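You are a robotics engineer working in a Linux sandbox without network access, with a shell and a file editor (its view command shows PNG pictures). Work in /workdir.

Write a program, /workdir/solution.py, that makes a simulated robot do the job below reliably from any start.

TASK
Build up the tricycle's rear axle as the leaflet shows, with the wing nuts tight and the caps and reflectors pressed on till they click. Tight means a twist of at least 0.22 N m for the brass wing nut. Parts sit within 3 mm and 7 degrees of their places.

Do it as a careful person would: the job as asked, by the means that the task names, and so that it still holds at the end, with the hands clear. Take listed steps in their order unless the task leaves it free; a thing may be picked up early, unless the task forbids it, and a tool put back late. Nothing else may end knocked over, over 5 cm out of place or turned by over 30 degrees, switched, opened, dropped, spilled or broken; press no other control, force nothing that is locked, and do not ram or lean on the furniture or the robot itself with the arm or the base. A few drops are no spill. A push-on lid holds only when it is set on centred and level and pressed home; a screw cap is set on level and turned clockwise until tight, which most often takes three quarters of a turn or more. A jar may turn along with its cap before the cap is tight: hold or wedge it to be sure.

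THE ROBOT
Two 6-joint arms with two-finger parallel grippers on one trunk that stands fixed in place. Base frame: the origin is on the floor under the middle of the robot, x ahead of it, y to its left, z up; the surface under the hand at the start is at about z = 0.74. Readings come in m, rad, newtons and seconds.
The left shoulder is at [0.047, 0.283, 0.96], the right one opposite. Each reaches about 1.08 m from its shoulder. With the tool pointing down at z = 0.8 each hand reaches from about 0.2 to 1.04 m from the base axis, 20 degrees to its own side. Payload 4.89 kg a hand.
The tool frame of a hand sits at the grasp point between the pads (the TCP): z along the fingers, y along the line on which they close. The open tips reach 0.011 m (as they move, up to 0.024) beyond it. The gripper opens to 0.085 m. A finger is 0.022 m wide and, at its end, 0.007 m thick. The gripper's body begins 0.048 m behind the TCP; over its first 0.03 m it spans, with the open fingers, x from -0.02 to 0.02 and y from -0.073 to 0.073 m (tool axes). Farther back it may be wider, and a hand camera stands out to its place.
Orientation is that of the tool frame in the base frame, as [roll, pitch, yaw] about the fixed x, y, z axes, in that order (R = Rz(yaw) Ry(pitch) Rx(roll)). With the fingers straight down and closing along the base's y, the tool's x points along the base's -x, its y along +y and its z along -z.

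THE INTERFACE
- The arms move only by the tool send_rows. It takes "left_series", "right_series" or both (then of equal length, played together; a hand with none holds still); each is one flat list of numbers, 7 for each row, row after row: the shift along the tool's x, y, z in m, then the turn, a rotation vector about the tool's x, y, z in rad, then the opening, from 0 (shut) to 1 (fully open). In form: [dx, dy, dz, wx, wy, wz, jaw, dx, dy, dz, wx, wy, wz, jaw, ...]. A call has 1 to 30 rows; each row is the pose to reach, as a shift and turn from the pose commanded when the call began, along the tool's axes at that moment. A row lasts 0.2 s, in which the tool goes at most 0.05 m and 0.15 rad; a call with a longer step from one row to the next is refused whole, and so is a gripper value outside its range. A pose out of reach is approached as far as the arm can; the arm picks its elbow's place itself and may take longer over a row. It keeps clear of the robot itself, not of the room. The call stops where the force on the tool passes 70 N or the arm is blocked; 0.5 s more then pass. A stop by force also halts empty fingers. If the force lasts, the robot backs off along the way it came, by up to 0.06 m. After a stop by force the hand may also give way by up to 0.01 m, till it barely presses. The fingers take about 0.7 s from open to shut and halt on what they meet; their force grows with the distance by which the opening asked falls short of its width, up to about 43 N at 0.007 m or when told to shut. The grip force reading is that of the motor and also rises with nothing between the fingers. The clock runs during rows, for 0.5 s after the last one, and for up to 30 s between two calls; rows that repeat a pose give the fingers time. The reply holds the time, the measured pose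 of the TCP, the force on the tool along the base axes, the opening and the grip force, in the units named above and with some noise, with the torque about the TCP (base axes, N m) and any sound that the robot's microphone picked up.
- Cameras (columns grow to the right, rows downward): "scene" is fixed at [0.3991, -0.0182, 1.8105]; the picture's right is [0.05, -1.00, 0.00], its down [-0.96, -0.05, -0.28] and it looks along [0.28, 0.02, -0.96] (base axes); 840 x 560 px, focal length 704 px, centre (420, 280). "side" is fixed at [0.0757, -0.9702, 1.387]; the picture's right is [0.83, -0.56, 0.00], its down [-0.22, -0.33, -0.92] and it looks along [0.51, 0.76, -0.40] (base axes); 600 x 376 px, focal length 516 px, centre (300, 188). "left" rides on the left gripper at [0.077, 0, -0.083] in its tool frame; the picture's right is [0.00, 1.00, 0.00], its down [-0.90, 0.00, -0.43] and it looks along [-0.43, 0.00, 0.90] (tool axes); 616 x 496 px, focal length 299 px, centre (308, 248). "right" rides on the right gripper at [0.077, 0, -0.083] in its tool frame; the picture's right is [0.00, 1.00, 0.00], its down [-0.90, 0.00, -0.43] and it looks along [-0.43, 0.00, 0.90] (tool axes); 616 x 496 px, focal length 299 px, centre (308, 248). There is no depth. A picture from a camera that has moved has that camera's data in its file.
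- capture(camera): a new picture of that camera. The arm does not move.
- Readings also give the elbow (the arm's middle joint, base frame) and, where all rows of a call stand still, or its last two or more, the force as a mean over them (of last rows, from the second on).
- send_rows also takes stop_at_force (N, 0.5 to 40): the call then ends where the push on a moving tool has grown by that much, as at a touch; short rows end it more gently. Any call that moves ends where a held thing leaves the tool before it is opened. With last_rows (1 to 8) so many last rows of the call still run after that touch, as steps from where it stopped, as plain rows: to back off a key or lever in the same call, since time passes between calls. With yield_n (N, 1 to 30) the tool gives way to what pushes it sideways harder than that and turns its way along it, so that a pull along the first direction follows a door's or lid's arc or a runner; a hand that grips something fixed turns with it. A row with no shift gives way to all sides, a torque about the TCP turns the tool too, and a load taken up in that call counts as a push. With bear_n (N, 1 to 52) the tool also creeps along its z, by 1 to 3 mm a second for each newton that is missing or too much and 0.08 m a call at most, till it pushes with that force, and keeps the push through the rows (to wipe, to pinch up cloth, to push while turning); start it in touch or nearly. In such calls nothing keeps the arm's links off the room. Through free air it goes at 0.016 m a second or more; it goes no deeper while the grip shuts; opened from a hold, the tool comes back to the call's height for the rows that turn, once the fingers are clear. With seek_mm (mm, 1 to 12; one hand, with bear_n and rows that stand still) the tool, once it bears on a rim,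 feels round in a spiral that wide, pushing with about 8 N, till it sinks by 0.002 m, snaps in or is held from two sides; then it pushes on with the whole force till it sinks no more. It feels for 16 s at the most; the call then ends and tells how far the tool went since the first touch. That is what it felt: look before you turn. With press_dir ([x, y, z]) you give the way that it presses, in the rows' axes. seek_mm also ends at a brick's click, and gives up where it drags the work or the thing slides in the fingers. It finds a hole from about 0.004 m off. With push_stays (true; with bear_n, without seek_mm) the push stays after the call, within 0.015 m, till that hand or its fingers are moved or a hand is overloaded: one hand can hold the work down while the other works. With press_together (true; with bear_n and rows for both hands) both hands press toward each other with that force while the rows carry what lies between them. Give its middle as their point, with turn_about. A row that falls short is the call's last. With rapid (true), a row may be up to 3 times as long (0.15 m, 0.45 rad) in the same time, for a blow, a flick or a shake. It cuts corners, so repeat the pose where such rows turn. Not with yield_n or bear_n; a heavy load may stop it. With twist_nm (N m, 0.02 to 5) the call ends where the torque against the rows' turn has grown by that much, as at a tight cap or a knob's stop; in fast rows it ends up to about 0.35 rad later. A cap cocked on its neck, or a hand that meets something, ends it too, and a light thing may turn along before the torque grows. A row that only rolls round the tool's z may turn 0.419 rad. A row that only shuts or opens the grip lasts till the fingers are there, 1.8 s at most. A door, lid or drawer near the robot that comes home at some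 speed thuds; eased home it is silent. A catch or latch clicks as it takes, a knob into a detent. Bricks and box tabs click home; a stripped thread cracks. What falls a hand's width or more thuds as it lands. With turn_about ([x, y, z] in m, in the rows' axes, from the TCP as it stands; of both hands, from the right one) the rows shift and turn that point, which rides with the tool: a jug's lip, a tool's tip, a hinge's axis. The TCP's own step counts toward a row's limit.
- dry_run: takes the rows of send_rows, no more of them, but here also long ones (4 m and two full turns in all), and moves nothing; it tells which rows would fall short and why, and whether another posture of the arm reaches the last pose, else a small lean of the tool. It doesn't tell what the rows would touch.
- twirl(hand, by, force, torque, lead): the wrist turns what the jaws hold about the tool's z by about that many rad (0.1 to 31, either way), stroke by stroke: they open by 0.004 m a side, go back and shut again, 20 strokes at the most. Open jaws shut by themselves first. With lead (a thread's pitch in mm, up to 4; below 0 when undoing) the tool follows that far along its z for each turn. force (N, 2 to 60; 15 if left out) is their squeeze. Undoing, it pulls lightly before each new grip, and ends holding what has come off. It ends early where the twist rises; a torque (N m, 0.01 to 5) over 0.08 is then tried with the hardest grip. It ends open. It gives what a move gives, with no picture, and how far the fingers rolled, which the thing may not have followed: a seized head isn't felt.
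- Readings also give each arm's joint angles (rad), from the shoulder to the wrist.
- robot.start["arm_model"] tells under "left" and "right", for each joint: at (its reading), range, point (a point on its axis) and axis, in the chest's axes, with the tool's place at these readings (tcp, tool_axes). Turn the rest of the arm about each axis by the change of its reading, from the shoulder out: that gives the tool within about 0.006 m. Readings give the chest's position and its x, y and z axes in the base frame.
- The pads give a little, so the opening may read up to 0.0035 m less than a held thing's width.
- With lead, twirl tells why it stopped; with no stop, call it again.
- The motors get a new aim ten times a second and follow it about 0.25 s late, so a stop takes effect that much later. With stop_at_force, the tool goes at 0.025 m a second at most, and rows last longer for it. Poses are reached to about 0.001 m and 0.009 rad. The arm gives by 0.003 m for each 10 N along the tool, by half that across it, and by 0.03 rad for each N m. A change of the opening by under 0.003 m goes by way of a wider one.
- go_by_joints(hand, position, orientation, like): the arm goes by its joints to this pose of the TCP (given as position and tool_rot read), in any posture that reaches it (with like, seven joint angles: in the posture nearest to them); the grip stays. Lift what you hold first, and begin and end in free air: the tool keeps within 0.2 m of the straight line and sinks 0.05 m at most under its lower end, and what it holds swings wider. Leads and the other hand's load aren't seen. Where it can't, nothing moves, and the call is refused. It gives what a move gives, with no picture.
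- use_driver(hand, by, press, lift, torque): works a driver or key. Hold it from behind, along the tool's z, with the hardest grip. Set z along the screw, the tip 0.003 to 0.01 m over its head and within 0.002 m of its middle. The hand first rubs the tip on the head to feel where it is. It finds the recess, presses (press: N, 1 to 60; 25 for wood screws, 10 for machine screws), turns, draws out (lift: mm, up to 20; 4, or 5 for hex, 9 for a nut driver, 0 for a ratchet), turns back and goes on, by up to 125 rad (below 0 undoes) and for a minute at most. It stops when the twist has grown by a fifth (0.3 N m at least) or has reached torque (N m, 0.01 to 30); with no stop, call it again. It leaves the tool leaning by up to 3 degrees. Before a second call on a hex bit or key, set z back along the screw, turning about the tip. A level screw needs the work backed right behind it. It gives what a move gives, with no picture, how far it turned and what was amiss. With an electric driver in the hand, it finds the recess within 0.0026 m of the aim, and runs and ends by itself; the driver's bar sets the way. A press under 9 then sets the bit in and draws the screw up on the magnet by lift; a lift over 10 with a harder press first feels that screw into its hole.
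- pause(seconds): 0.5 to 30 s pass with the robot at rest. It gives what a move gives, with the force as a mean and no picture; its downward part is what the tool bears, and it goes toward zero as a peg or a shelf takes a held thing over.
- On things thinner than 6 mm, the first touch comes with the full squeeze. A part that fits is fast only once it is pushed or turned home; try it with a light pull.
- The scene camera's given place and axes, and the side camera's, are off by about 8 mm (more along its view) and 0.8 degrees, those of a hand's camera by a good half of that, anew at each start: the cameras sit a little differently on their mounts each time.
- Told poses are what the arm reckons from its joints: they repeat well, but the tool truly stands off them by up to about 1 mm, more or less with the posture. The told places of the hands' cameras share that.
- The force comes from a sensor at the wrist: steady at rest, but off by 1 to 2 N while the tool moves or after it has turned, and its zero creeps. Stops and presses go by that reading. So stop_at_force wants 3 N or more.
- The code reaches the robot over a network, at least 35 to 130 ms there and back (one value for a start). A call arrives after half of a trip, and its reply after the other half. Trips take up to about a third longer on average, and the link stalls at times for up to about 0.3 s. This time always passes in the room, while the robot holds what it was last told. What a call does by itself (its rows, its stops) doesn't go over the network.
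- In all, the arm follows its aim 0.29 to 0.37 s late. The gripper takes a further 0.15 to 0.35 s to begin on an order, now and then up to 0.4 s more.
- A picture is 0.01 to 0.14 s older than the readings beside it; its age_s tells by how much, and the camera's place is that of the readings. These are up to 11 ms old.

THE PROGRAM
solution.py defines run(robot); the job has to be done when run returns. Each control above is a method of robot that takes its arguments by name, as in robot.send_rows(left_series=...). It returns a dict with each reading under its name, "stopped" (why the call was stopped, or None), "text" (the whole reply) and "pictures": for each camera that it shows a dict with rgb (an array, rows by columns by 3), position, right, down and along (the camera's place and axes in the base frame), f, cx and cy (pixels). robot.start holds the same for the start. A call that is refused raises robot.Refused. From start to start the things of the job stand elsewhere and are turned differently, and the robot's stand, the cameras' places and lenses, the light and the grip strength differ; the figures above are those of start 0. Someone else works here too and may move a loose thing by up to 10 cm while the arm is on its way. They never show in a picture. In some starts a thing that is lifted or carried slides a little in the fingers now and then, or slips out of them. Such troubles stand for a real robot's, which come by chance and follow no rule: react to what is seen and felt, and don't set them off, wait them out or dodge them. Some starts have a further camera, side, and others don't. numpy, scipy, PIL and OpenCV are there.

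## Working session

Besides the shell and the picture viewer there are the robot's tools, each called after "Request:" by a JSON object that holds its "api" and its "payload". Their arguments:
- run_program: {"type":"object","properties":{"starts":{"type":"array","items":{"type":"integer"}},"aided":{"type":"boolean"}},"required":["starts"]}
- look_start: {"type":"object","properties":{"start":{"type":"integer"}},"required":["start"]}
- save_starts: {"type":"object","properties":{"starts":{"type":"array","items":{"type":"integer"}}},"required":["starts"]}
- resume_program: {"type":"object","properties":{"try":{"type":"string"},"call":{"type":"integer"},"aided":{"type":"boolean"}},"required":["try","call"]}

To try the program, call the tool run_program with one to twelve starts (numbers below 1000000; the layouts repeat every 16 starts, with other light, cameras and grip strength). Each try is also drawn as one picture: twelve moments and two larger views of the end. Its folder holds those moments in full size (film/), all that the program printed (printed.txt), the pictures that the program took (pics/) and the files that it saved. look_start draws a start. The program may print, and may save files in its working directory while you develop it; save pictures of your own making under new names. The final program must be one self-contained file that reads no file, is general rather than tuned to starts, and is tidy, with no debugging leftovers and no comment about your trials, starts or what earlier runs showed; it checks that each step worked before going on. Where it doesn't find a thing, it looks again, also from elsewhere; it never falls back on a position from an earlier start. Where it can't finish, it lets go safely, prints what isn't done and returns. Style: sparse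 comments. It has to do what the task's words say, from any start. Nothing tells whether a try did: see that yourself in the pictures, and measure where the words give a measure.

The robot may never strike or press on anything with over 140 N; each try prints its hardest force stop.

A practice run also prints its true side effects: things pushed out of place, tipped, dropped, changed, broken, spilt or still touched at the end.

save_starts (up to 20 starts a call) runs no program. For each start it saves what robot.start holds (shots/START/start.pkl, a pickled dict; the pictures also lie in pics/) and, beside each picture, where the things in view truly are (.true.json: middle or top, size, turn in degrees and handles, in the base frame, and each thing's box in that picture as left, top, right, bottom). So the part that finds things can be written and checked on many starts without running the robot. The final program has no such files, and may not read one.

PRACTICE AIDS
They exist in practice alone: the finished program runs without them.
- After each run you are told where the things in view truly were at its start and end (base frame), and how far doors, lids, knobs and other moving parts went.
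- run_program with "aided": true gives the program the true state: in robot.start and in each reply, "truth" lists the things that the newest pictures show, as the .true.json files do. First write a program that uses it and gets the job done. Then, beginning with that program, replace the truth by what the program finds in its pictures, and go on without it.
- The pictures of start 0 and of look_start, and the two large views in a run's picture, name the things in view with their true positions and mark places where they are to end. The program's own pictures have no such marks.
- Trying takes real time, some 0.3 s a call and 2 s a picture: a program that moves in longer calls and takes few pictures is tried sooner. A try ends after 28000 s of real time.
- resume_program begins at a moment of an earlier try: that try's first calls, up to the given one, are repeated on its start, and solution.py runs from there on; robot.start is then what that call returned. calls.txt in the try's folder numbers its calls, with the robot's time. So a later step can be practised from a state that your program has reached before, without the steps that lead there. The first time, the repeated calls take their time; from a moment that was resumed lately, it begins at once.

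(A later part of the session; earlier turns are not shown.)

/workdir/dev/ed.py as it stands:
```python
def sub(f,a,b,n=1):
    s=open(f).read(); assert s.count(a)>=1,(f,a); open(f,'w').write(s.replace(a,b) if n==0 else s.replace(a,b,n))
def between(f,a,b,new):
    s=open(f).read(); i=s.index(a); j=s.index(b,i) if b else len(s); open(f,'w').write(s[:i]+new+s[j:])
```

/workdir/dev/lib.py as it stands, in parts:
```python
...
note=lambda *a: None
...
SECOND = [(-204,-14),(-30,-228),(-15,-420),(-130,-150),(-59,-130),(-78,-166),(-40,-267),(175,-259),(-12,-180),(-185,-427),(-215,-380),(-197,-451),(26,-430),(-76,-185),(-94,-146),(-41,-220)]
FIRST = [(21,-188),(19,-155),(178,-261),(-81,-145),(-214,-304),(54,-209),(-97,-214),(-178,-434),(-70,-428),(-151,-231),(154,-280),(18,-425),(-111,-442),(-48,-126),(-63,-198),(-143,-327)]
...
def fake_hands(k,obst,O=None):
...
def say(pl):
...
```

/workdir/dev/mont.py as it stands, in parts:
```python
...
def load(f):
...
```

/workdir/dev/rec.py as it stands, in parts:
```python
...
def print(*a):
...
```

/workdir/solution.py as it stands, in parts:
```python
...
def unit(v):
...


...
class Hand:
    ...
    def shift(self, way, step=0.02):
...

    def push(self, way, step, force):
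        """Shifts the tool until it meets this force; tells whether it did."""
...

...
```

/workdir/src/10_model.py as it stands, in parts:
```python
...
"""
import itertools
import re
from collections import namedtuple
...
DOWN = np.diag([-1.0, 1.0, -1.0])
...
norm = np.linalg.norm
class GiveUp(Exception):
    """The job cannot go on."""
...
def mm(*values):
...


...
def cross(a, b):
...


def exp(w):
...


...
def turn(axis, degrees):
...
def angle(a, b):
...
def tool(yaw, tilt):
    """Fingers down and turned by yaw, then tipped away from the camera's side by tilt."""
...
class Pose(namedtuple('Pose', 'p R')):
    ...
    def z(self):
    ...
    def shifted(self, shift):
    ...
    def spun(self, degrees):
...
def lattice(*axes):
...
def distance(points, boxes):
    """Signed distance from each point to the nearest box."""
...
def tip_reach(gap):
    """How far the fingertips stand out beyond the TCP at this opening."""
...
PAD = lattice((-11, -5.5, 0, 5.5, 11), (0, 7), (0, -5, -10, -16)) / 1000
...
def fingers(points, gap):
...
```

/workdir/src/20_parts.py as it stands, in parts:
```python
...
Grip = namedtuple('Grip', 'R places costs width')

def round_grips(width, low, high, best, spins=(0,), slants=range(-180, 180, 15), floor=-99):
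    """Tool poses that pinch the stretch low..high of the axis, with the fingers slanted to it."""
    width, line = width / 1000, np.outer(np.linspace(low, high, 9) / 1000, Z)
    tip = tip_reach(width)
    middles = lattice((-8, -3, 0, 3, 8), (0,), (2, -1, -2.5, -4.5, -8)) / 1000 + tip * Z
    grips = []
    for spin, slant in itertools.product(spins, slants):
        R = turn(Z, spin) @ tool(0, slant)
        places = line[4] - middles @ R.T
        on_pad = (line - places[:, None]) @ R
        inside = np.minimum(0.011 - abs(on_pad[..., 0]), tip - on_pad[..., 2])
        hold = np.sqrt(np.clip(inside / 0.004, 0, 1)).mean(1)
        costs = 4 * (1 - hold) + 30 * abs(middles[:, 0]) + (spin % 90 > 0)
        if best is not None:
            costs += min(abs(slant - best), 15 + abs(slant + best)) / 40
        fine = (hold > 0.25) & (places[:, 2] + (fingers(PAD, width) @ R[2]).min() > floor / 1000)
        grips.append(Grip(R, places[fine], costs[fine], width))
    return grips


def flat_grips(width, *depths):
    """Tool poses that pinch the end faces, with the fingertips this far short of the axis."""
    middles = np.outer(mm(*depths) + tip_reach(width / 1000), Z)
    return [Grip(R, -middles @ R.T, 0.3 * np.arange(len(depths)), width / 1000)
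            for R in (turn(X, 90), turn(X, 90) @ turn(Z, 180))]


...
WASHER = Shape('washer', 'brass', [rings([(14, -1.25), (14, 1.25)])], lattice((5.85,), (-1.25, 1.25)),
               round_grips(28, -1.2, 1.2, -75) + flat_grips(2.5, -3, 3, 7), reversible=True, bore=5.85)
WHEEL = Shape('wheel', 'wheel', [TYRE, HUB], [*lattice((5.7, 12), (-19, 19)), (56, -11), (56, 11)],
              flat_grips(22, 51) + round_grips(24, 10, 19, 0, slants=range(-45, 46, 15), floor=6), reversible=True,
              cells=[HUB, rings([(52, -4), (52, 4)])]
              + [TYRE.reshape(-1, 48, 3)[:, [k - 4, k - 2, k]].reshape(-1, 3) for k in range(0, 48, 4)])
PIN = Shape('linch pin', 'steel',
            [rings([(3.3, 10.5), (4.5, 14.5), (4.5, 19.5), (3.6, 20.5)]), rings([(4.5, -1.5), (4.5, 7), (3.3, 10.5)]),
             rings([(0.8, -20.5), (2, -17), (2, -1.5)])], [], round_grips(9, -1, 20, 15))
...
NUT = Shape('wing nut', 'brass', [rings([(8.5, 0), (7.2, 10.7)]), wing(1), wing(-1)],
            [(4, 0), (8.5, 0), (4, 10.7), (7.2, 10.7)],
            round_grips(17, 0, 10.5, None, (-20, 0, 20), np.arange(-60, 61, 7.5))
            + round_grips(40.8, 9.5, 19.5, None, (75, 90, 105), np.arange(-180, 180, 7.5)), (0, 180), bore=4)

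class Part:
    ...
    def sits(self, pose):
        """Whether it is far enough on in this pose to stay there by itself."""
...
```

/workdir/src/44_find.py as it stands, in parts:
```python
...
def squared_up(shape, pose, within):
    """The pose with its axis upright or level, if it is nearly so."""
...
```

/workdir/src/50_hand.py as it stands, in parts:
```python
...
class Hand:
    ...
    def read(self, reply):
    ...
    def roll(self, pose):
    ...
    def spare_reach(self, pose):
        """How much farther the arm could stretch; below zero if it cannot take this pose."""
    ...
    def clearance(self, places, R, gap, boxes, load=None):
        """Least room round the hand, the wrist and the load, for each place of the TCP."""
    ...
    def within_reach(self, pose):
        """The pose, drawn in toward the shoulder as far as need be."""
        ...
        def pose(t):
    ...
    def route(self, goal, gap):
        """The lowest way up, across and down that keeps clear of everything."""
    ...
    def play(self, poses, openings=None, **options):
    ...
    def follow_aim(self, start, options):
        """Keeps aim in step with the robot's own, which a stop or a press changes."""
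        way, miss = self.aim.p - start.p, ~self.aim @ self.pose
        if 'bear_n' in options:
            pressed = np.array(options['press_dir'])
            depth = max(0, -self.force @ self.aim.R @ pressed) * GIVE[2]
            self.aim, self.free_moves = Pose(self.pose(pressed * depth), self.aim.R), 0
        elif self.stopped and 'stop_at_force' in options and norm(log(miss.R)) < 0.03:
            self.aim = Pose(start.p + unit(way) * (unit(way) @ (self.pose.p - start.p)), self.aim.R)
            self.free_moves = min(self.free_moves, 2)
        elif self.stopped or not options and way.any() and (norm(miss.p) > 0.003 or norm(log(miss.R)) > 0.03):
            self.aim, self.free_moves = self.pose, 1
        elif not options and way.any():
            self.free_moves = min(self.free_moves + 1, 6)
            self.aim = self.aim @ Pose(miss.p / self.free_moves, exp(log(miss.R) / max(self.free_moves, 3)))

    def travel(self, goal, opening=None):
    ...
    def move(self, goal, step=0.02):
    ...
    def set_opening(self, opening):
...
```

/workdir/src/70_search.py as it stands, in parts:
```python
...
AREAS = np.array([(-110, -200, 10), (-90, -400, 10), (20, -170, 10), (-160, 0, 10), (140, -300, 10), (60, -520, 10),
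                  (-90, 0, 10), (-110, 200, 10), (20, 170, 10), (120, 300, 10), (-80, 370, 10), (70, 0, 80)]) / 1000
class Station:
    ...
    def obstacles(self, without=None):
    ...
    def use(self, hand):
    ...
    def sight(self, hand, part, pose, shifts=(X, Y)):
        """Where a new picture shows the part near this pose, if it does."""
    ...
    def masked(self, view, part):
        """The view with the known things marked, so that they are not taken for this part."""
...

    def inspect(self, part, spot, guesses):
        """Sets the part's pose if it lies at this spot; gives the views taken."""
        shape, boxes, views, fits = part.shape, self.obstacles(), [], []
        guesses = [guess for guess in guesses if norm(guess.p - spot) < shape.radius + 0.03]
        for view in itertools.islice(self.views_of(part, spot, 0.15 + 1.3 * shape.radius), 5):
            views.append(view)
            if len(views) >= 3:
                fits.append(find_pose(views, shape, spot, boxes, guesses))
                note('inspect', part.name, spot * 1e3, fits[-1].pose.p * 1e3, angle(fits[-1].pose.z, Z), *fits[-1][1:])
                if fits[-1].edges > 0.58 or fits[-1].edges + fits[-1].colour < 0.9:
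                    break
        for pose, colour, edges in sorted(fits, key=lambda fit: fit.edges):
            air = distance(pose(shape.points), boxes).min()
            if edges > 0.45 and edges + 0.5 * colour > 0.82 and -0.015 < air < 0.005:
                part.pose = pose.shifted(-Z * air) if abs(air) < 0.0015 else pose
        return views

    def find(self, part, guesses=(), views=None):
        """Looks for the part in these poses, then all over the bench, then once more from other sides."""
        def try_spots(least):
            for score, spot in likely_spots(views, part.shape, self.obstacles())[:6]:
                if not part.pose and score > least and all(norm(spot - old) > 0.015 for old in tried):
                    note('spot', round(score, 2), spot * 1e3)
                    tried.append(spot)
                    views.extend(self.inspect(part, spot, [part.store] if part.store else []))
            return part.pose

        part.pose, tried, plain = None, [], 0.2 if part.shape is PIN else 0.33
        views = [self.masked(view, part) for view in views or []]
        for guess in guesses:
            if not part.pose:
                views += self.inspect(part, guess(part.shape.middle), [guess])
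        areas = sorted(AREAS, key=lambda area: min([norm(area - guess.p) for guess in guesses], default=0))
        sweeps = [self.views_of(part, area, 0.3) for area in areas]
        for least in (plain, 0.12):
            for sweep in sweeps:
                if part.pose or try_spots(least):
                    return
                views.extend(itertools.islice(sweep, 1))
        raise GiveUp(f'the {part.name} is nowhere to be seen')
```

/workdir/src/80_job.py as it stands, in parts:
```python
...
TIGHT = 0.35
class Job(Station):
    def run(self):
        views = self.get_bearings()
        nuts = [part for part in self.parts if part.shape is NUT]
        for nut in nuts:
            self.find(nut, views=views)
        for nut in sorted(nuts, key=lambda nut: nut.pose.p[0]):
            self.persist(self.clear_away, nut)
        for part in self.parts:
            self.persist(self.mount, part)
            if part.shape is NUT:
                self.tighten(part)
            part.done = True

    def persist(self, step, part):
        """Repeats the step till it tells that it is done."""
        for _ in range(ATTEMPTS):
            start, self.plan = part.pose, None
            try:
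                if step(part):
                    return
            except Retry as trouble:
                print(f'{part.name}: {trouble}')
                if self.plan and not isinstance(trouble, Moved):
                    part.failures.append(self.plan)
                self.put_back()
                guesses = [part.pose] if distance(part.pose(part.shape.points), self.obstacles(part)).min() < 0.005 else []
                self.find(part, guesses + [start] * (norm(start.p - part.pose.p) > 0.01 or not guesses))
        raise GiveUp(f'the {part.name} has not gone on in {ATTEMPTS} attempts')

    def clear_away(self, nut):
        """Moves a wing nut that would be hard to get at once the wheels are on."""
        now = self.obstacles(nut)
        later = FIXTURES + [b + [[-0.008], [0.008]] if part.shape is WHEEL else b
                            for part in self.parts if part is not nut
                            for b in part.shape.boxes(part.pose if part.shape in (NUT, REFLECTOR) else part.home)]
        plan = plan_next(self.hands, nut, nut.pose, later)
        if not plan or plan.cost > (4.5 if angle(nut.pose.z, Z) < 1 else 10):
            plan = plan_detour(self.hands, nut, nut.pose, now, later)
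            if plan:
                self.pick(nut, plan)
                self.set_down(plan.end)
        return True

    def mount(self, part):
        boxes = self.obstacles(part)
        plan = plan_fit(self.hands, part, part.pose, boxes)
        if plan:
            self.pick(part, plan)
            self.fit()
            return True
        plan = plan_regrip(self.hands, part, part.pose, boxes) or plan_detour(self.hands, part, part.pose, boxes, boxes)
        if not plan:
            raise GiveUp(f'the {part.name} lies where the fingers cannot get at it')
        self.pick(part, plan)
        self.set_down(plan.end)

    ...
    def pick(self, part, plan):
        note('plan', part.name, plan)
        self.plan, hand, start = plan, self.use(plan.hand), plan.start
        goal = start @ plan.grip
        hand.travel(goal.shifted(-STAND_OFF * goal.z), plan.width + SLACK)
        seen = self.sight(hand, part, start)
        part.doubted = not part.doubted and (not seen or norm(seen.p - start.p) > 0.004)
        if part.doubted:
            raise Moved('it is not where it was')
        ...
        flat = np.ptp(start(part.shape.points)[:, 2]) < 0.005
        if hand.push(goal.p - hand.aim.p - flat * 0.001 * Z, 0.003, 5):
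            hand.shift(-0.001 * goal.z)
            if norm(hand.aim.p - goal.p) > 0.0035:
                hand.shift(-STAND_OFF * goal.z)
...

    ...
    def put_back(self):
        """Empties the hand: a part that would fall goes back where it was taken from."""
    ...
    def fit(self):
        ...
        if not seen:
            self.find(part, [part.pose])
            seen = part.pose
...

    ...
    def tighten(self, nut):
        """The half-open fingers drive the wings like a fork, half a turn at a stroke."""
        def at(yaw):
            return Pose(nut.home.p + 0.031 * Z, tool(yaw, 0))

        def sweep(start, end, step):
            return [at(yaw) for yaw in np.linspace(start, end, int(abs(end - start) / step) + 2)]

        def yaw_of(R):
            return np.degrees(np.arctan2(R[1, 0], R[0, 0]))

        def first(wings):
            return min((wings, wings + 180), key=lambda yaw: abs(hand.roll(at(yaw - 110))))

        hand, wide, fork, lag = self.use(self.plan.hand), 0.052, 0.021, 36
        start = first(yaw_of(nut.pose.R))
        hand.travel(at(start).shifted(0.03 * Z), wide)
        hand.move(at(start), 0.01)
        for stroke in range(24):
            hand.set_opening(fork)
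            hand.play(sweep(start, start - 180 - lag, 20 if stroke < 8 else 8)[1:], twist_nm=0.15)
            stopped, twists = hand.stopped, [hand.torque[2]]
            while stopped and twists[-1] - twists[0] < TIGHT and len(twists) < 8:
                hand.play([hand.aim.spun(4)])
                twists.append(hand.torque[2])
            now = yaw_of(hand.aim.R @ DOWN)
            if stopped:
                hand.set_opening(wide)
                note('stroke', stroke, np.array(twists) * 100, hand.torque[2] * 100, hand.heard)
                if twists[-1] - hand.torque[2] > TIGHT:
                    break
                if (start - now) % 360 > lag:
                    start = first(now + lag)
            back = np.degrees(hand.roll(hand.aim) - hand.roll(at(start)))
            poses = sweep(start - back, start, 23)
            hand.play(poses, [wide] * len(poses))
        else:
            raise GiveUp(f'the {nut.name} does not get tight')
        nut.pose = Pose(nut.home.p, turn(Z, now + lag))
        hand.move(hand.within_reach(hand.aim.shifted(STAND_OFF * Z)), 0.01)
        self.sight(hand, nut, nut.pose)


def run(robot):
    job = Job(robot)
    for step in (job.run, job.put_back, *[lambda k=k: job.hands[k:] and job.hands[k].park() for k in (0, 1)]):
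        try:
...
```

```bash
cd /workdir && ls runs/017_start89; grep -n -E " 3(1[0-9]|2[0-6])\.[0-9]" runs/017_start89/calls.txt | cut -c1-300 | head; grep -B3 -A3 " 317.4 " runs/017_start89/trace.txt | cut -c1-150; grep tighten runs/017_start92/trace.txt | awk '$1>409 && $1<470' | grep -v "^ 4[2-5].*<run.*gap 2[01]" | cut -c1-150 | head -24; python - <<'EOF'
import pickle
s=pickle.load(open('/workdir/shots/0/start.pkl','rb'))
print(s['arm_model']['left']['range'],s['arm_model']['right']['range'])
EOF
```

```text
calls.txt
film
film.png
log.txt
pics
printed.txt
shots.pkl
solution.py
trace.txt
117:117 314.0 s send_rows
118:118 315.6 s send_rows
119:119 317.4 s send_rows
120:120 320.4 s send_rows
121:121 322.2 s send_rows
122:122 324.0 s send_rows
123:123 325.0 s send_rows
124:124 326.8 s send_rows
 307.9 left move<let_go [ -3.   58.3 193.1] F[ 0.1 -0.2 -0.7] T[ 0.  2. -2.] gap 26.4  
 314.0 left travel<tighten [ -2.8  57.3 184.9] F[-2.4 -3.1 -0.3] T[ 62.9 -47.1   7. ] gap 52.3  
 315.6 left move<tighten [ -2.9  58.3 155.4] F[-2.4 -3.2 -0.3] T[ 60.9 -47.1   8. ] gap 52.3  
 317.4 left set_opening<tighten [ -2.8  57.4 155.2] F[-2.8 -3.  -0.3] T[ 60.9 -50.1   7. ] gap 21.1  
 320.4 left tighten<run [ -2.9  57.7 154.3] F[ 2.4  5.4 -0.6] T[-58.9  59.1  -5. ] gap 22.1  
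 322.2 left tighten<run [ -2.9  56.7 154.5] F[ 2.8  3.2 -0.1] T[-64.9  52.1  -8. ] gap 52.1  
 324.0 left set_opening<tighten [ -3.   57.  154.4] F[ 2.2  5.6 -0.2] T[-65.9  48.1  -5. ] gap 21.6  
 412.8 right travel<tighten [ -3.9 -57.4 184.8] F[-1.  -0.3  0.3] T[-14. -13. -15.] gap 52.1  
 414.2 right move<tighten [ -3.6 -57.4 155.5] F[-0.7 -0.4  0.4] T[-13.  -7. -15.] gap 52.1  
 415.9 right set_opening<tighten [ -3.6 -57.4 155.5] F[-0.2 -0.2  0.3] T[-16.  -1. -17.] gap 21.1  
 418.9 right tighten<run [ -2.8 -57.3 155.3] F[-0.4 -0.7  0. ] T[23.  -7.1 10. ] gap 21.1  stopped in row 8 (right hand): the torque grew by the amoun
 419.8 right tighten<run [ -2.7 -57.5 155.2] F[0.3 0.1 0.1] T[12. -0. 11.] gap 21.1  
 426.9 right set_opening<tighten [ -2.7 -57.8 154.8] F[ 1.1  0.7 -0.1] T[ 8. 15. 16.] gap 52.5  
 428.3 right tighten<run [ -2.7 -57.9 154.7] F[0.7 0.6 0. ] T[ 3.  9. 10.] gap 52.5  
 430.0 right set_opening<tighten [ -2.8 -57.9 154.7] F[0.3 0.2 0. ] T[ 8.  3. 10.] gap 21.5  
 440.0 right set_opening<tighten [ -3.4 -58.6 154.8] F[ 1.8  0.3 -0.6] T[16.1 22.  16. ] gap 52.8  
 442.9 right tighten<run [ -2.7 -58.2 154.9] F[-1.1 -0.5  0.2] T[ -3. -15.  -8.] gap 52.8  
 444.4 right set_opening<tighten [ -2.7 -58.3 154.9] F[-0.5 -0.3  0.3] T[-7. -7. -9.] gap 20.8  
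 455.0 right set_opening<tighten [ -2.3 -58.6 154.5] F[ 0.8  0.5 -1. ] T[13. 10. 16.] gap 52.1  
 457.3 right tighten<run [ -2.6 -58.7 155.1] F[ 2.3  1.2 -1. ] T[21.1 29.  28. ] gap 52.1  
 459.2 right set_opening<tighten [ -2.6 -58.7 155.1] F[ 2.4  0.8 -0.6] T[26.1 28.9 27. ] gap 20.8  
 460.1 right tighten<run [ -3.  -59.8 155.2] F[-0.  -0.1  0. ] T[2. 1. 0.] gap 20.8  
 461.8 right tighten<run [ -2.2 -60.  155. ] F[0.4 0.4 0.3] T[-5.  7.  1.] gap 52.1  
 463.6 right set_opening<tighten [ -2.2 -60.  155. ] F[0.5 0.4 0.2] T[-5.  9.  0.] gap 20.8  
 464.4 right tighten<run [ -2.7 -61.  155.1] F[-0.5  0.7 -0.5] T[-4. -3.  1.] gap 21.1  
 465.9 right tighten<run [ -1.4 -61.6 155.1] F[-0.9  0.4 -0.4] T[ -7. -13.   0.] gap 52.1  
 467.7 right set_opening<tighten [ -1.6 -61.2 155.2] F[-1.6  2.2 -0.4] T[ -0. -10.   0.] gap 21.5  
 468.6 right tighten<run [ -1.9 -61.4 155.2] F[-0.3  2.8 -0.1] T[10. -1. -1.] gap 21.5  
[[-2.96706, 2.96706], [-1.65806, 1.95477], [0.0, 0.0], [0.03491, 2.86234], [-1.15192, 4.76475], [-2.96706, 2.96706], [-3.05433, 3.05433]] [[-2.96706, 2.96706], [-1.65806, 1.95477], [0.0, 0.0], [0.03491, 2.86234], [-1.15192, 4.76475], [-2.96706, 2.96706], [-3.05433, 3.05433]]
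```

```bash
cd /workdir && cat > src/60_plan.py <<'EOF'


# ---------------------------------------------------------------- choosing a hand and a grip

SLACK = 0.009
STAND_OFF = 0.035
LIFT = 0.03
FIRST_TURN = 180
BENCH_SPOTS = lattice((-30, 35), (-252, 252), (0,)) / 1000
TREAD_SPOT = mm(-8, 0, 124)

# grip is the tool's pose in the part's frame; start and end are poses of the part
Plan = namedtuple('Plan', 'cost hand grip width start end')


def tilt_cost(pointing_z):
    tilt = np.degrees(np.arccos(np.clip(-pointing_z, -1, 1)))
    return np.where(tilt < 91, (tilt / 50) ** 2, np.inf)


def grip_costs(hand, grip, pose, way, boxes):
    """Cost of each place of the grip with the part in this pose, free to move along the way."""
    costs, gap = np.full(len(grip.places), np.inf), grip.width + SLACK
    R, places = pose.R @ grip.R, pose(grip.places)
    path = places.mean(0) + np.array([way, 0.6 * way, -STAND_OFF * R[:, 2], -0.6 * STAND_OFF * R[:, 2]])
    if (tilt_cost(R[2, 2]) < np.inf and all(hand.spare_reach(Pose(p, R)) > -0.008 for p in path)
            and hand.clearance(path, R, gap, boxes).min() > 0):
        open_ones = distance(np.vstack(places[:, None] + fingers(PAD[::4], gap) @ R.T), boxes)
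        for k in np.flatnonzero(open_ones.reshape(len(places), -1).min(1) > 0):
            spare = hand.spare_reach(Pose(places[k], R))
            room = min(hand.clearance(places[k], R, gap, boxes)[0],
                       distance(places[k] + fingers(PAD[::4], grip.width + 0.002) @ R.T, boxes).min())
            if spare > 0.001 and room > 0.0003:
                costs[k] = tilt_cost(R[2, 2]) + 3 * np.exp(-room / 0.0015) + np.exp(-spare / 0.02)
    return costs


def moves(hands, part, start, ends, way, boxes, extra=0, grips=None, span=1):
    """Plans that take the part from start to one of the ends against the way, best first.

    The grip has to do for span ends in a row; extra is a further cost of each end.
    """
    @functools.cache
    def leaving(n, j):
        return grip_costs(*takings[n][:2], ends[j % len(ends)], way, boxes)

    shape, boxes, takings, found = part.shape, np.array(boxes), [], {}
    starts = [start.spun(a) for a in shape.spins]
    if shape.reversible:
        starts += [pose @ Pose(np.zeros(3), DOWN) for pose in starts]
    for hand, grip in itertools.product(hands, grips or shape.grips):
        base = grip.costs + max(0, 0.3 - 3 * hand.side * (start.p[1] + ends[0].p[1]))
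        base += sum(old.hand is hand and np.allclose(old.grip.R, grip.R) for old in part.failures)
        takings.append((hand, grip, np.array([base + grip_costs(hand, grip, pose, LIFT * Z, boxes) for pose in starts])))
    turned = np.arccos(np.clip([[(np.sum(a.R * b.R) - 1) / 2 for b in ends] for a in starts], -1, 1))
    between = 0.3 * turned + 1.5 * (turned > 0.15) * (shape is not NUT) + extra
    ups = np.array([end.R[2] for end in ends])
    bounds = np.array([costs.min(1)[:, None] + between + tilt_cost(ups @ grip.R[:, 2]) for _, grip, costs in takings])
    given = set()
    for n, i, j in zip(*np.unravel_index(bounds.argsort(None), bounds.shape)):
        for end in sorted(found.keys() - given, key=lambda end: found[end].cost):
            if found[end].cost <= bounds[n, i, j]:
                given.add(end)
                yield found[end]
        if bounds[n, i, j] == np.inf:
            break
        hand, grip, costs = takings[n]
        if j not in given:
            costs = costs[i] + between[i, j] + np.max([leaving(n, j - k) for k in range(span)], 0)
            if costs.min() < (found[j].cost if j in found else np.inf):
                found[j] = Plan(costs.min(), hand, Pose(grip.places[costs.argmin()], grip.R), grip.width, starts[i], ends[j])
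    yield from sorted((found[end] for end in found.keys() - given), key=lambda plan: plan.cost)


def plan_fit(hands, part, start, boxes):
    shape, home = part.shape, part.home
    if shape is not NUT:
        return next(moves(hands, part, start, [home.spun(a) for a in shape.spins], home.z * (part.run + 0.008), boxes), None)
    if angle(start.z, Z) < 1:
        ends = [home.shifted(part.run * Z).spun(a) for a in range(0, 360, 15)]
        grips = [grip for grip in shape.grips if grip.width < 0.02 and grip.R[2, 2] < -0.95]
        plan = next(moves(hands, part, start, ends, 0.008 * Z, boxes, 0, grips, FIRST_TURN // 15 + 1), None)
        return plan and plan._replace(end=plan.end.shifted(-part.run * Z))


def free_spots(shape, spots, boxes):
    return [spot for spot in spots
            if distance(spot, [b for b in boxes if b[1, 2] > spot[2] + 0.002])[0] > shape.radius + 0.012]


def resting(shape, spot, R):
    return Pose(spot - R @ shape.middle * [1, 1, 0] - Z * (shape.points @ R[2]).min(), R)


def plan_regrip(hands, part, start, boxes):
    """A move that sets the part up for fitting: a nut on its foot, any other part in or on its cradle."""
    shape, store = part.shape, part.store
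    if shape is NUT:
        ends = [resting(NUT, spot, turn(Z, a) @ turn(X, tip)) for spot in free_spots(NUT, [*BENCH_SPOTS, TREAD_SPOT], boxes)
                for tip in (0, 14, 28) if tip <= angle(start.z, Z) for a in range(0, 360, 30)]
    elif shape is WASHER and abs(start.z[2]) > 0.7:
        ends = [resting(WASHER, np.r_[store.p[:2], 0.013], turn(Z, a)) for a in shape.spins]
    else:
        ends = [Pose(store.p, turn(Z, a) @ store.R).spun(b) for a in (0, 180) for b in shape.spins]
    tipped = np.array([angle(end.z, Z) / 14 * (shape is NUT) for end in ends])
    far = 3 * norm([end.p - start.p for end in ends], axis=1)
    for plan in itertools.islice(moves(hands, part, start, ends, LIFT * Z, boxes, tipped + far), 8):
        if plan_fit(hands, part, squared_up(shape, plan.end, 30), boxes):
            return plan


def plan_next(hands, part, start, boxes):
    return plan_fit(hands, part, start, boxes) or plan_regrip(hands, part, start, boxes)


def plan_detour(hands, part, start, boxes, later_boxes):
    """A move to the open bench, lying as it does, from where the part can be taken further."""
    ends = [resting(part.shape, spot, turn(Z, a) @ start.R)
            for spot in free_spots(part.shape, BENCH_SPOTS, boxes) for a in range(0, 360, 45)]
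    best, far = None, np.array([3 * norm(end.p - start.p) for end in ends])
    for k, plan in enumerate(moves(hands, part, start, ends, LIFT * Z, boxes, far) if ends else []):
        if best and best.cost < plan.cost + 3.5 + 0.7 * k:
            break
        then = plan_next(hands, part, plan.end, later_boxes)
        if then and (not best or plan.cost + then.cost < best.cost):
            best = plan._replace(cost=plan.cost + then.cost)
    return best
EOF
cat > /tmp/e.py <<'EOF'
exec(open('dev/ed.py').read())
sub('src/10_model.py','import itertools\n','import functools\nimport itertools\n')
f='src/20_parts.py'
between(f,'def round_grips','def flat_grips','''def round_grips(width, low, high, best, spins=(0,), slants=range(-180, 180, 15), aside=0, floor=-99):
    """Tool poses that pinch the stretch low..high of the axis, with the fingers slanted to it.

    The pads touch this far aside of the axis along x, and the fingertips stay above the floor.
    """
    width, lines = width / 1000, lattice((-aside, aside), (0,), np.linspace(low, high, 9)) / 1000
    tip, grips = tip_reach(width), []
    middles = lattice((-8, -4, 0, 4, 8), (0,), (2, -0.8, -2.5, -3.5, -4.5, -8)) / 1000 + tip * Z
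    for spin, slant in itertools.product(spins, slants):
        R = turn(Z, spin) @ tool(0, slant)
        places = lines.mean(0) - middles @ R.T
        on_pad = (lines - places[:, None]) @ R
        inside = np.minimum(0.011 - abs(on_pad[..., 0]), tip - on_pad[..., 2])
        hold = np.sqrt(np.clip((inside - 0.001) / 0.003, 0, 1)).reshape(-1, 2, 9).mean(2).min(1)
        costs = 5 * (1 - hold) + 30 * abs(middles[:, 0]) + (spin % 90 > 0)
        if best is not None:
            costs += min(abs(slant - best), 15 + abs(slant + best)) / 40
        fine = (hold > min(0.4, (high - low) / 20)) & (places[:, 2] + (fingers(PAD, width) @ R[2]).min() > floor / 1000)
        if fine.any():
            grips.append(Grip(R, places[fine], costs[fine], width))
    return grips


''')
sub(f,'(75, 90, 105), np.arange(-180, 180, 7.5))','(72, 90, 108), np.arange(-180, 180, 7.5), aside=15)')
f='src/80_job.py'
between(f,"                guesses = [part.pose] if","        raise GiveUp(f'the {part.name} has not","""                rests = distance(part.pose(part.shape.points), self.obstacles(part)).min() < 0.005
                self.find(part, part.pose if rests else start)
""")
sub(f,'self.find(part, [part.pose])','self.find(part, part.pose)')
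sub(f,'''            except Retry as trouble:
                print(f'{part.name}: {trouble}')
        if self.held:''','''            except Retry:
                pass
        if self.held:''')
between(f,'        def at(yaw):','\n\ndef run(robot)','''        def sweep(start, end, step):
            return [level.spun(roll) for roll in np.linspace(start, end, int(abs(end - start) / step) + 2)]

        def roll_of(R):
            return np.degrees(hand.roll(Pose(above, R)))

        hand, above = self.use(self.plan.hand), nut.home.p + 0.031 * Z
        wide, fork, lag, end = 0.052, 0.021, 36, 110
        level, wings = Pose(above, DOWN).spun(-roll_of(DOWN)), roll_of(squared_up(NUT, nut.pose, 30).R @ DOWN)
        for stroke in range(24):
            wings = (wings + 165) % 180 - 165
            if stroke:
                poses = sweep(roll_of(hand.aim.R), wings, 23)
                hand.play(poses, [wide] * len(poses))
            else:
                hand.travel(level.spun(wings).shifted(0.03 * Z), wide)
                hand.move(level.spun(wings), 0.01)
            hand.set_opening(fork)
            hand.play(sweep(wings, end, 20 if stroke < 8 else 8)[1:], twist_nm=0.3)
            twists = [hand.torque[2]] if hand.stopped else []
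            while 0 < len(twists) < 9 and twists[-1] - twists[0] < TIGHT + 0.05:
                hand.play([hand.aim.spun(4)])
                twists.append(hand.torque[2])
            wings = max(wings, roll_of(hand.aim.R) - lag)
            if twists:
                # the sensor's zero wanders as the wrist turns, so the twist is read off its release
                hand.set_opening(wide)
                note('stroke', stroke, np.array(twists) * 100, hand.torque[2] * 100, hand.heard)
                if twists[-1] - hand.torque[2] > TIGHT:
                    break
        else:
            raise GiveUp(f'the {nut.name} does not get tight')
        nut.pose = Pose(nut.home.p, level.spun(wings).R @ DOWN)
        hand.move(hand.within_reach(hand.aim.shifted(STAND_OFF * Z)), 0.01)
        self.sight(hand, nut, nut.pose)
''')
f='src/70_search.py'
sub(f,'def find(self, part, guesses=(), views=None):','def find(self, part, guess=None, views=()):')
sub(f,'in these poses, then','in this pose, then')
between(f,'        views = [self.masked(view, part) for view in views or []]','        sweeps = ','''        views, areas = [self.masked(view, part) for view in views], AREAS
        if guess:
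            views += self.inspect(part, guess(part.shape.middle), guess)
            areas = sorted(AREAS, key=lambda area: norm(area - guess.p))
''')
sub(f,'[part.store] if part.store else []','part.store')
sub(f,'def inspect(self, part, spot, guesses):','def inspect(self, part, spot, guess):')
sub(f,'guesses = [guess for guess in guesses if norm(guess.p - spot) < shape.radius + 0.03]','guesses = [guess] if guess and norm(guess.p - spot) < shape.radius + 0.03 else []')
sub('src/50_hand.py','not options and way.any()','not options and norm(way) > 0.002',0)
EOF
python /tmp/e.py; timeout 570 python dev/p4.py; cat > dev/p6.py <<'EOF'
exec(open('/workdir/dev/lib.py').read())
for k in map(int,sys.argv[1:]):
    J=Job(None); H=fake_hands(k,J.obstacles)
    for p in J.parts:
        if p.store:
            t=time.time(); pl=plan_fit(H,p,p.pose,J.obstacles(p)); print(k,p.name,f'{time.time()-t:.1f}s',say(pl))
        p.pose=p.home
EOF
python dev/p6.py 3
```

```text
4 [-204. -301.   13.] [-0.8 -0.2 -0.5] 2s 8.9 right w41 slant -38 off [-0.83 -0.   25.65] z [ 0.96  0.24 -0.12] [-0.08  0.14 -0.99] turn 113 spare 375 97 [ -27. -257.    4.] 28
6 [ -98. -223.   13.] [ 0.1  0.9 -0.5] 6s 13.1 right w41 slant -120 off [-12.56  -0.    11.4 ] z [-0.01 -0.02 -1.  ] [ 0.02 -0.01 -1.  ] turn 90 spare 234 194 [ -20. -253.   13.] 121
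6 [ -20. -253.   13.] [-0.9  0.1 -0.5] 1s 9.9 right w41 slant -105 off [-10.01  -0.    15.9 ] z [ 0.28 -0.03 -0.96] [ 0.84 -0.49 -0.22] turn 163 spare 251 95 [-13.   3. 128.] 28
8 [ -75. -417.    8.] [ 0.5 -0.9 -0. ] 1s 9.3 right w41 slant -90 off [-18.5   -0.    14.15] z [-0.01 -0.   -1.  ] [ 0.95 -0.19 -0.23] turn 88 spare 251 146 [-10.   1. 126.] 14
9 [-150. -220.    8.] [-0.1 -1.   0.1] 2s 7.0 right w41 slant -53 off [-3.5  -0.   26.48] z [ 0.03  0.5  -0.86] [ 0.41 -0.   -0.91] turn 105 spare 315 250 [ -35. -252.    4.] 28
10 [-204. -378.   13.] [-0.8  0.2 -0.5] 2s 9.0 right w41 slant -38 off [-0.83 -0.   25.65] z [ 0.97 -0.23 -0.13] [-0.08  0.14 -0.99] turn 101 spare 434 173 [ -27. -257.    4.] 28
12 [-112. -432.   13.] [ 0.1 -0.9 -0.5] 1s 10.2 right w41 slant -105 off [-10.01  -0.    15.9 ] z [-0.03  0.27 -0.96] [ 0.84 -0.49 -0.22] turn 105 spare 290 95 [-13.   3. 128.] 28
3 right spacer 1.0s 5.5 right w17 slant -90 off [-4.    0.   20.72] z [-0.  0. -1.] [ 0.26  0.   -0.97] turn 15 spare 68 20
3 left spacer 0.9s 3.5 left w17 slant -90 off [-4.    0.   20.72] z [ 0. -0. -1.]  turn 0 spare 203 57
3 left washer 1.5s 0.3 left w28 slant -75 off [-0.    0.   19.09] z [ 0.   -0.26 -0.97]  turn 0 spare 233 72
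3 right washer 1.6s 1.1 right w28 slant -75 off [ 4.    0.   19.09] z [ 0.25  0.26 -0.93]  turn 0 spare 183 53
3 right wheel 0.2s 0.4 right w22 slant -117 off [-0.  0. 75.] z [ 0.26 -0.   -0.97]  turn 0 spare 75 38
3 left wheel 0.2s 0.2 left w22 slant -180 off [ 0.  0. 75.] z [ 0.26  0.   -0.97]  turn 0 spare 99 136
3 left washer 1.5s 0.6 left w28 slant -75 off [-0.    0.   19.09] z [ 0.   -0.26 -0.97]  turn 0 spare 239 75
3 right washer 1.6s 1.2 right w28 slant -75 off [-0.    0.   19.09] z [-0.    0.26 -0.97]  turn 0 spare 153 12
3 right linch pin 2.0s 4.1 right w9 slant 15 off [-1.54  0.   32.73] z [ 0.    0.26 -0.97]  turn 0 spare 175 13
3 left linch pin 2.5s 4.4 left w9 slant 15 off [ 2.46  0.   32.73] z [-0.   -0.26 -0.97]  turn 0 spare 37 72
3 left cap 0.6s 0.7 left w26 slant -90 off [ 1.5   0.   19.24] z [ 0. -0. -1.]  turn 0 spare 235 69
3 right cap 0.8s 1.4 right w26 slant -75 off [ 1.45  0.   18.86] z [-0.    0.26 -0.97]  turn 0 spare 174 20
3 left tread 0.4s 4.0 left w56 slant -0 off [ 0.    0.   16.88] z [ 0.  0. -1.]  turn 0 spare 224 27
3 right reflector 0.6s 1.3 right w25 slant -75 off [-3.52  0.   19.19] z [ 0.26  0.   -0.97]  turn 0 spare 289 45
3 left reflector 0.7s 2.2 left w25 slant -75 off [-3.52  0.   19.19] z [ 0.26  0.   -0.97]  turn 0 spare 102 175
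```

```bash
cd /workdir && cat > /tmp/e.py <<'EOF'
exec(open('dev/ed.py').read())
f='src/60_plan.py'
sub(f,'TREAD_SPOT = mm(-8, 0, 124)\n','SPOTS = np.vstack([BENCH_SPOTS, mm((-8, 0, 124), (-130, -325, 8), (-140, 325, 21), (-50, -440, 0))])\n')
sub(f,'[*BENCH_SPOTS, TREAD_SPOT]','SPOTS')
sub(f,'boxes, later_boxes):','boxes, spots, later_boxes):')
sub(f,'free_spots(part.shape, BENCH_SPOTS, boxes)','free_spots(part.shape, spots, boxes)')
sub(f,'''    return [spot for spot in spots
            if distance''','''    return [spot for spot in spots if distance(spot, boxes)[0] < 0.002
            and distance''')
f='src/80_job.py'
sub(f,'now, later)','now, BENCH_SPOTS, later)')
sub(f,"        plan = plan_regrip(self.hands, part, part.pose, boxes) or plan_detour(self.hands, part, part.pose, boxes, boxes)\n","""        plan = (plan_regrip(self.hands, part, part.pose, boxes)
                or plan_detour(self.hands, part, part.pose, boxes, SPOTS, boxes))
""")
sub(f,"        for nut in sorted(nuts,","""        nuts[0].pose, nuts[1].pose = sorted((nut.pose for nut in nuts), key=lambda pose: -pose.z[2])
        for nut in sorted(nuts,""")
EOF
python /tmp/e.py; cat > dev/mc.py <<'EOF'
exec(open('/workdir/dev/lib.py').read())
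TILTS={'spacer':(90,90,0),'washer':(0,0,90),'wheel':(0,9),'linch pin':(90,),'cap':(0,0,180,90),'tread':(0,),'wing nut':(0,0,120),'reflector':(0,90,180)}
def sample(rng,part,B):
    sh=part.shape
    while 1:
        c=(part.store.p if part.store else mm(*(FIRST+SECOND)[rng.integers(32)],0))+np.r_[rng.uniform(-.1,.1,2)*(1.6 if sh is WHEEL else 1),0]
        tilt=rng.choice(TILTS[sh.name]); R=turn(Z,rng.uniform(0,360))@turn(X,tilt)
        lv=[b[1,2] for b in B if (b[0,:2]<c[:2]).all() and (c[:2]<b[1,:2]).all() and b[1,2]<.03]
        if not lv: continue
        P=resting(sh,np.r_[c[:2],max(lv)],R); H=[b for b in B if b[1,2]>max(lv)+.0005]
        pts=np.vstack([sh.points,sh.points*.5+sh.middle*.5]); ok=lambda P:distance(P(pts),H).min()>0
        if not ok(P): continue
        if tilt==90 and sh is not PIN and rng.random()<.4:
            for _ in range(60):
                Q=P.shifted(.001*cross(P.z,Z))
                if not ok(Q) or distance(Q(sh.points),B).min()>.0005 or Q.p[0]<-.22: break
                P=Q
        return P,tilt
def routes(J,part,pl,end):
    h=pl.hand; g=pl.start@pl.grip; h.load=None; J.held=None; part.pose=pl.start
    h.aim=Pose(mm(-260,h.side*490,280),tool(-h.side*60,10))
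    if not h.route(h.within_reach(g.shifted(-STAND_OFF*g.z)),pl.width+SLACK): return '!in'
    J.held=part; h.load=(~pl.grip)(np.vstack(part.shape.cells)); h.aim=h.within_reach(g.shifted(LIFT*Z))
    r=h.route(h.within_reach(end),pl.width); J.held=None; h.load=None
    if not r: return '!carry'
    part.pose=pl.end; g=pl.end@pl.grip; h.aim=h.within_reach(g.shifted(-STAND_OFF*g.z))
    return '' if h.route(Pose(mm(-260,h.side*490,280),tool(-h.side*60,10)),pl.width+SLACK) else '!out'
def solve(J,H,part,P):
    out=''
    for step in range(3):
        B=J.obstacles(part); pl=plan_fit(H,part,P,B)
        if pl: return out+f'F{pl.cost:.0f}'+routes(J,part,pl,(pl.end@pl.grip).shifted(part.home.z*(part.run+.014)))
        pl=plan_regrip(H,part,P,B); t='R'
        if not pl: pl=plan_detour(H,part,P,B,SPOTS,B); t='D'
        if not pl: break
        out+=f'{t}{pl.cost:.0f}'+routes(J,part,pl,(pl.end@pl.grip).shifted(LIFT*Z)); P=squared_up(part.shape,pl.end,30) if t=='R' else pl.end
    return out+'NONE'
if __name__=='__main__':
  rng=np.random.default_rng(1)
  for i in map(int,sys.argv[2:]):
    R={}; t=time.time()
    for n in range(int(sys.argv[1])):
        k=int(rng.integers(16)); J=Job(None); H=fake_hands(k,J.obstacles); part=J.parts[i]
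        for p in J.parts[:i]: p.pose=p.home
        P,tilt=sample(rng,part,J.obstacles(part)); r=solve(J,H,part,P)
        R.setdefault(int(tilt),[]).append(r+(f"@{k}:{P.p[0]*1e3:.0f},{P.p[1]*1e3:.0f}" if 'N' in r or '!' in r else ''))
    print(part.name,f'{time.time()-t:.0f}s',*[f"\n  {a}: {' '.join(b)}" for a,b in R.items()],flush=True)
EOF
export OMP_NUM_THREADS=1; (timeout 560 python dev/mc.py 20 0 3 4 > /tmp/a.txt &) ; timeout 560 python dev/mc.py 20 13 2 11; sleep 20; cat /tmp/a.txt
```

```text
left wing nut 96s 
  120: D17R9F2 NONE@1:81,-178 NONE@15:-107,-184 R10F2 NONE@15:-206,-194 NONE@12:-27,-114 R10F2 NONE@13:137,-249 D13R10F2 
  0: R0F4 F5 R5F5 F4 R0F6 NONE@7:-47,-141 NONE@10:-70,-114 F3 NONE@12:5,-153 R1F4 F5
left washer 116s 
  90: F3 R3F0 F3 F2 F0 F2 R1F0 
  0: NONE@8:-63,47 R8F6 NONE@0:-57,42 R8F6 R8F6 R8F6 NONE@15:-114,45 F11 R9F6 R8F6 R10F6 R8F6 R8F6
right cap 36s 
  90: F2 F12 F3 F4 F4 F2 
  0: F7 F7 F7 F7 F7 F7 F7 F7 F7 F7 
  180: R8F1 R9F1 R7F1 R8F3
right spacer 56s 
  90: R4F3 R4F3 NONE@1:-165,-114 F4 F8 F5 R1F3 F6 F4 F5 F6 
  0: F8 F7 F9 F7 F7 F7 F8 F7 F8
right washer 85s 
  0: NONE@14:-104,-50 NONE@11:-63,-35 R8F6 R8F6 NONE@3:-63,-133 R8F6 NONE@0:-57,-138 NONE@13:-96,-64 NONE@5:-111,-70 R8F6 
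  90: F2 F1 F3 NONE@13:-13,-58 F0 F2 F2 F2 F2 F3
right wheel 14s 
  0: F6 F6 F6 F6 F6 F6 F6 F6 F6 F6 F6 F6 
  9: F6 F5 F5 F5 F6 F6 F5 F6!carry@8:-6,-208
```

```bash
cd /workdir && cat > /tmp/e.py <<'EOF'
exec(open('dev/ed.py').read())
f='src/20_parts.py'
sub(f,'lattice((-8, -4, 0, 4, 8), (0,), (2, -0.8, -2.5, -3.5, -4.5, -8))','lattice((-10, -8, -4, 0, 4, 8, 10), (0,), (2, -0.3, -2.5, -3.5, -4.5, -8))')
sub(f,'(inside - 0.001)','(inside - min(0.001, (high - low) / 8000))')
f='src/80_job.py'
sub(f,'''        if hand.push(goal.p - hand.aim.p - flat * 0.001 * Z, 0.003, 5):
            hand.shift(-0.001 * goal.z)
''','''        if hand.push(goal.p - hand.aim.p, 0.003, 5) or flat and hand.push(-0.003 * Z, 0.0003, 3):
            hand.shift(-0.001 * goal.z)
''')
EOF
python /tmp/e.py
cat > dev/fault.py <<'EOF'

import os
_start = int(os.getcwd().split('start')[1]); _rng = np.random.default_rng(_start); _dropped = {}
_persist, _pick, _tighten = Job.persist, Job.pick, Job.tighten
def _only(self, step, part):
    if self.parts.index(part) not in DO and step.__name__ == 'mount': return
    try:
        _persist(self, step, part)
    except (GiveUp, Retry) as e:
        print('FAILED', part.name, e); self.put_back(); part.skip = True
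        if not part.pose: part.pose = Pose(mm(0, 2000, 0), DOWN)
Job.persist = _only
Job.tighten = lambda self, nut: self.parts.index(nut) in DO and not hasattr(nut, 'skip') and _tighten(self, nut)
def _dropping(self, part, plan):
    _pick(self, part, plan)
    i = self.parts.index(part)
    if _dropped.get(i, 0) < DROP.count(i) and not part.sits(plan.start):
        _dropped[i] = _dropped.get(i, 0) + 1; h = plan.hand
        way = unit((part.home.p - plan.start.p) * [1, 1, 0]) * _rng.uniform(0, .04) + np.r_[_rng.normal(0, .005, 2), _rng.uniform(0, .03)]
        h.move(h.within_reach(h.aim.shifted(way))); note('DROP', part.name)
        h.load, load = None, h.load
        h.set_opening(plan.width + .012); h.move(h.within_reach(h.aim.shifted(.05 * Z)), .045); h.load = load
        h.set_opening(0)
Job.pick = _dropping
EOF
cat > dev/cfg.py <<'EOF'
if _start % 16 in (4, 6, 8, 10): DO, DROP = [0, 12, 13, 14], [0, 0, 12, 13]
else: DO, DROP = range(12), [0, 1, 2, 3, 4, 5, 6, 7, 8, 10, 11]
EOF
cat src/*.py dev/rec.py dev/fault.py dev/cfg.py > solution.py
```

```text
(no output)
```

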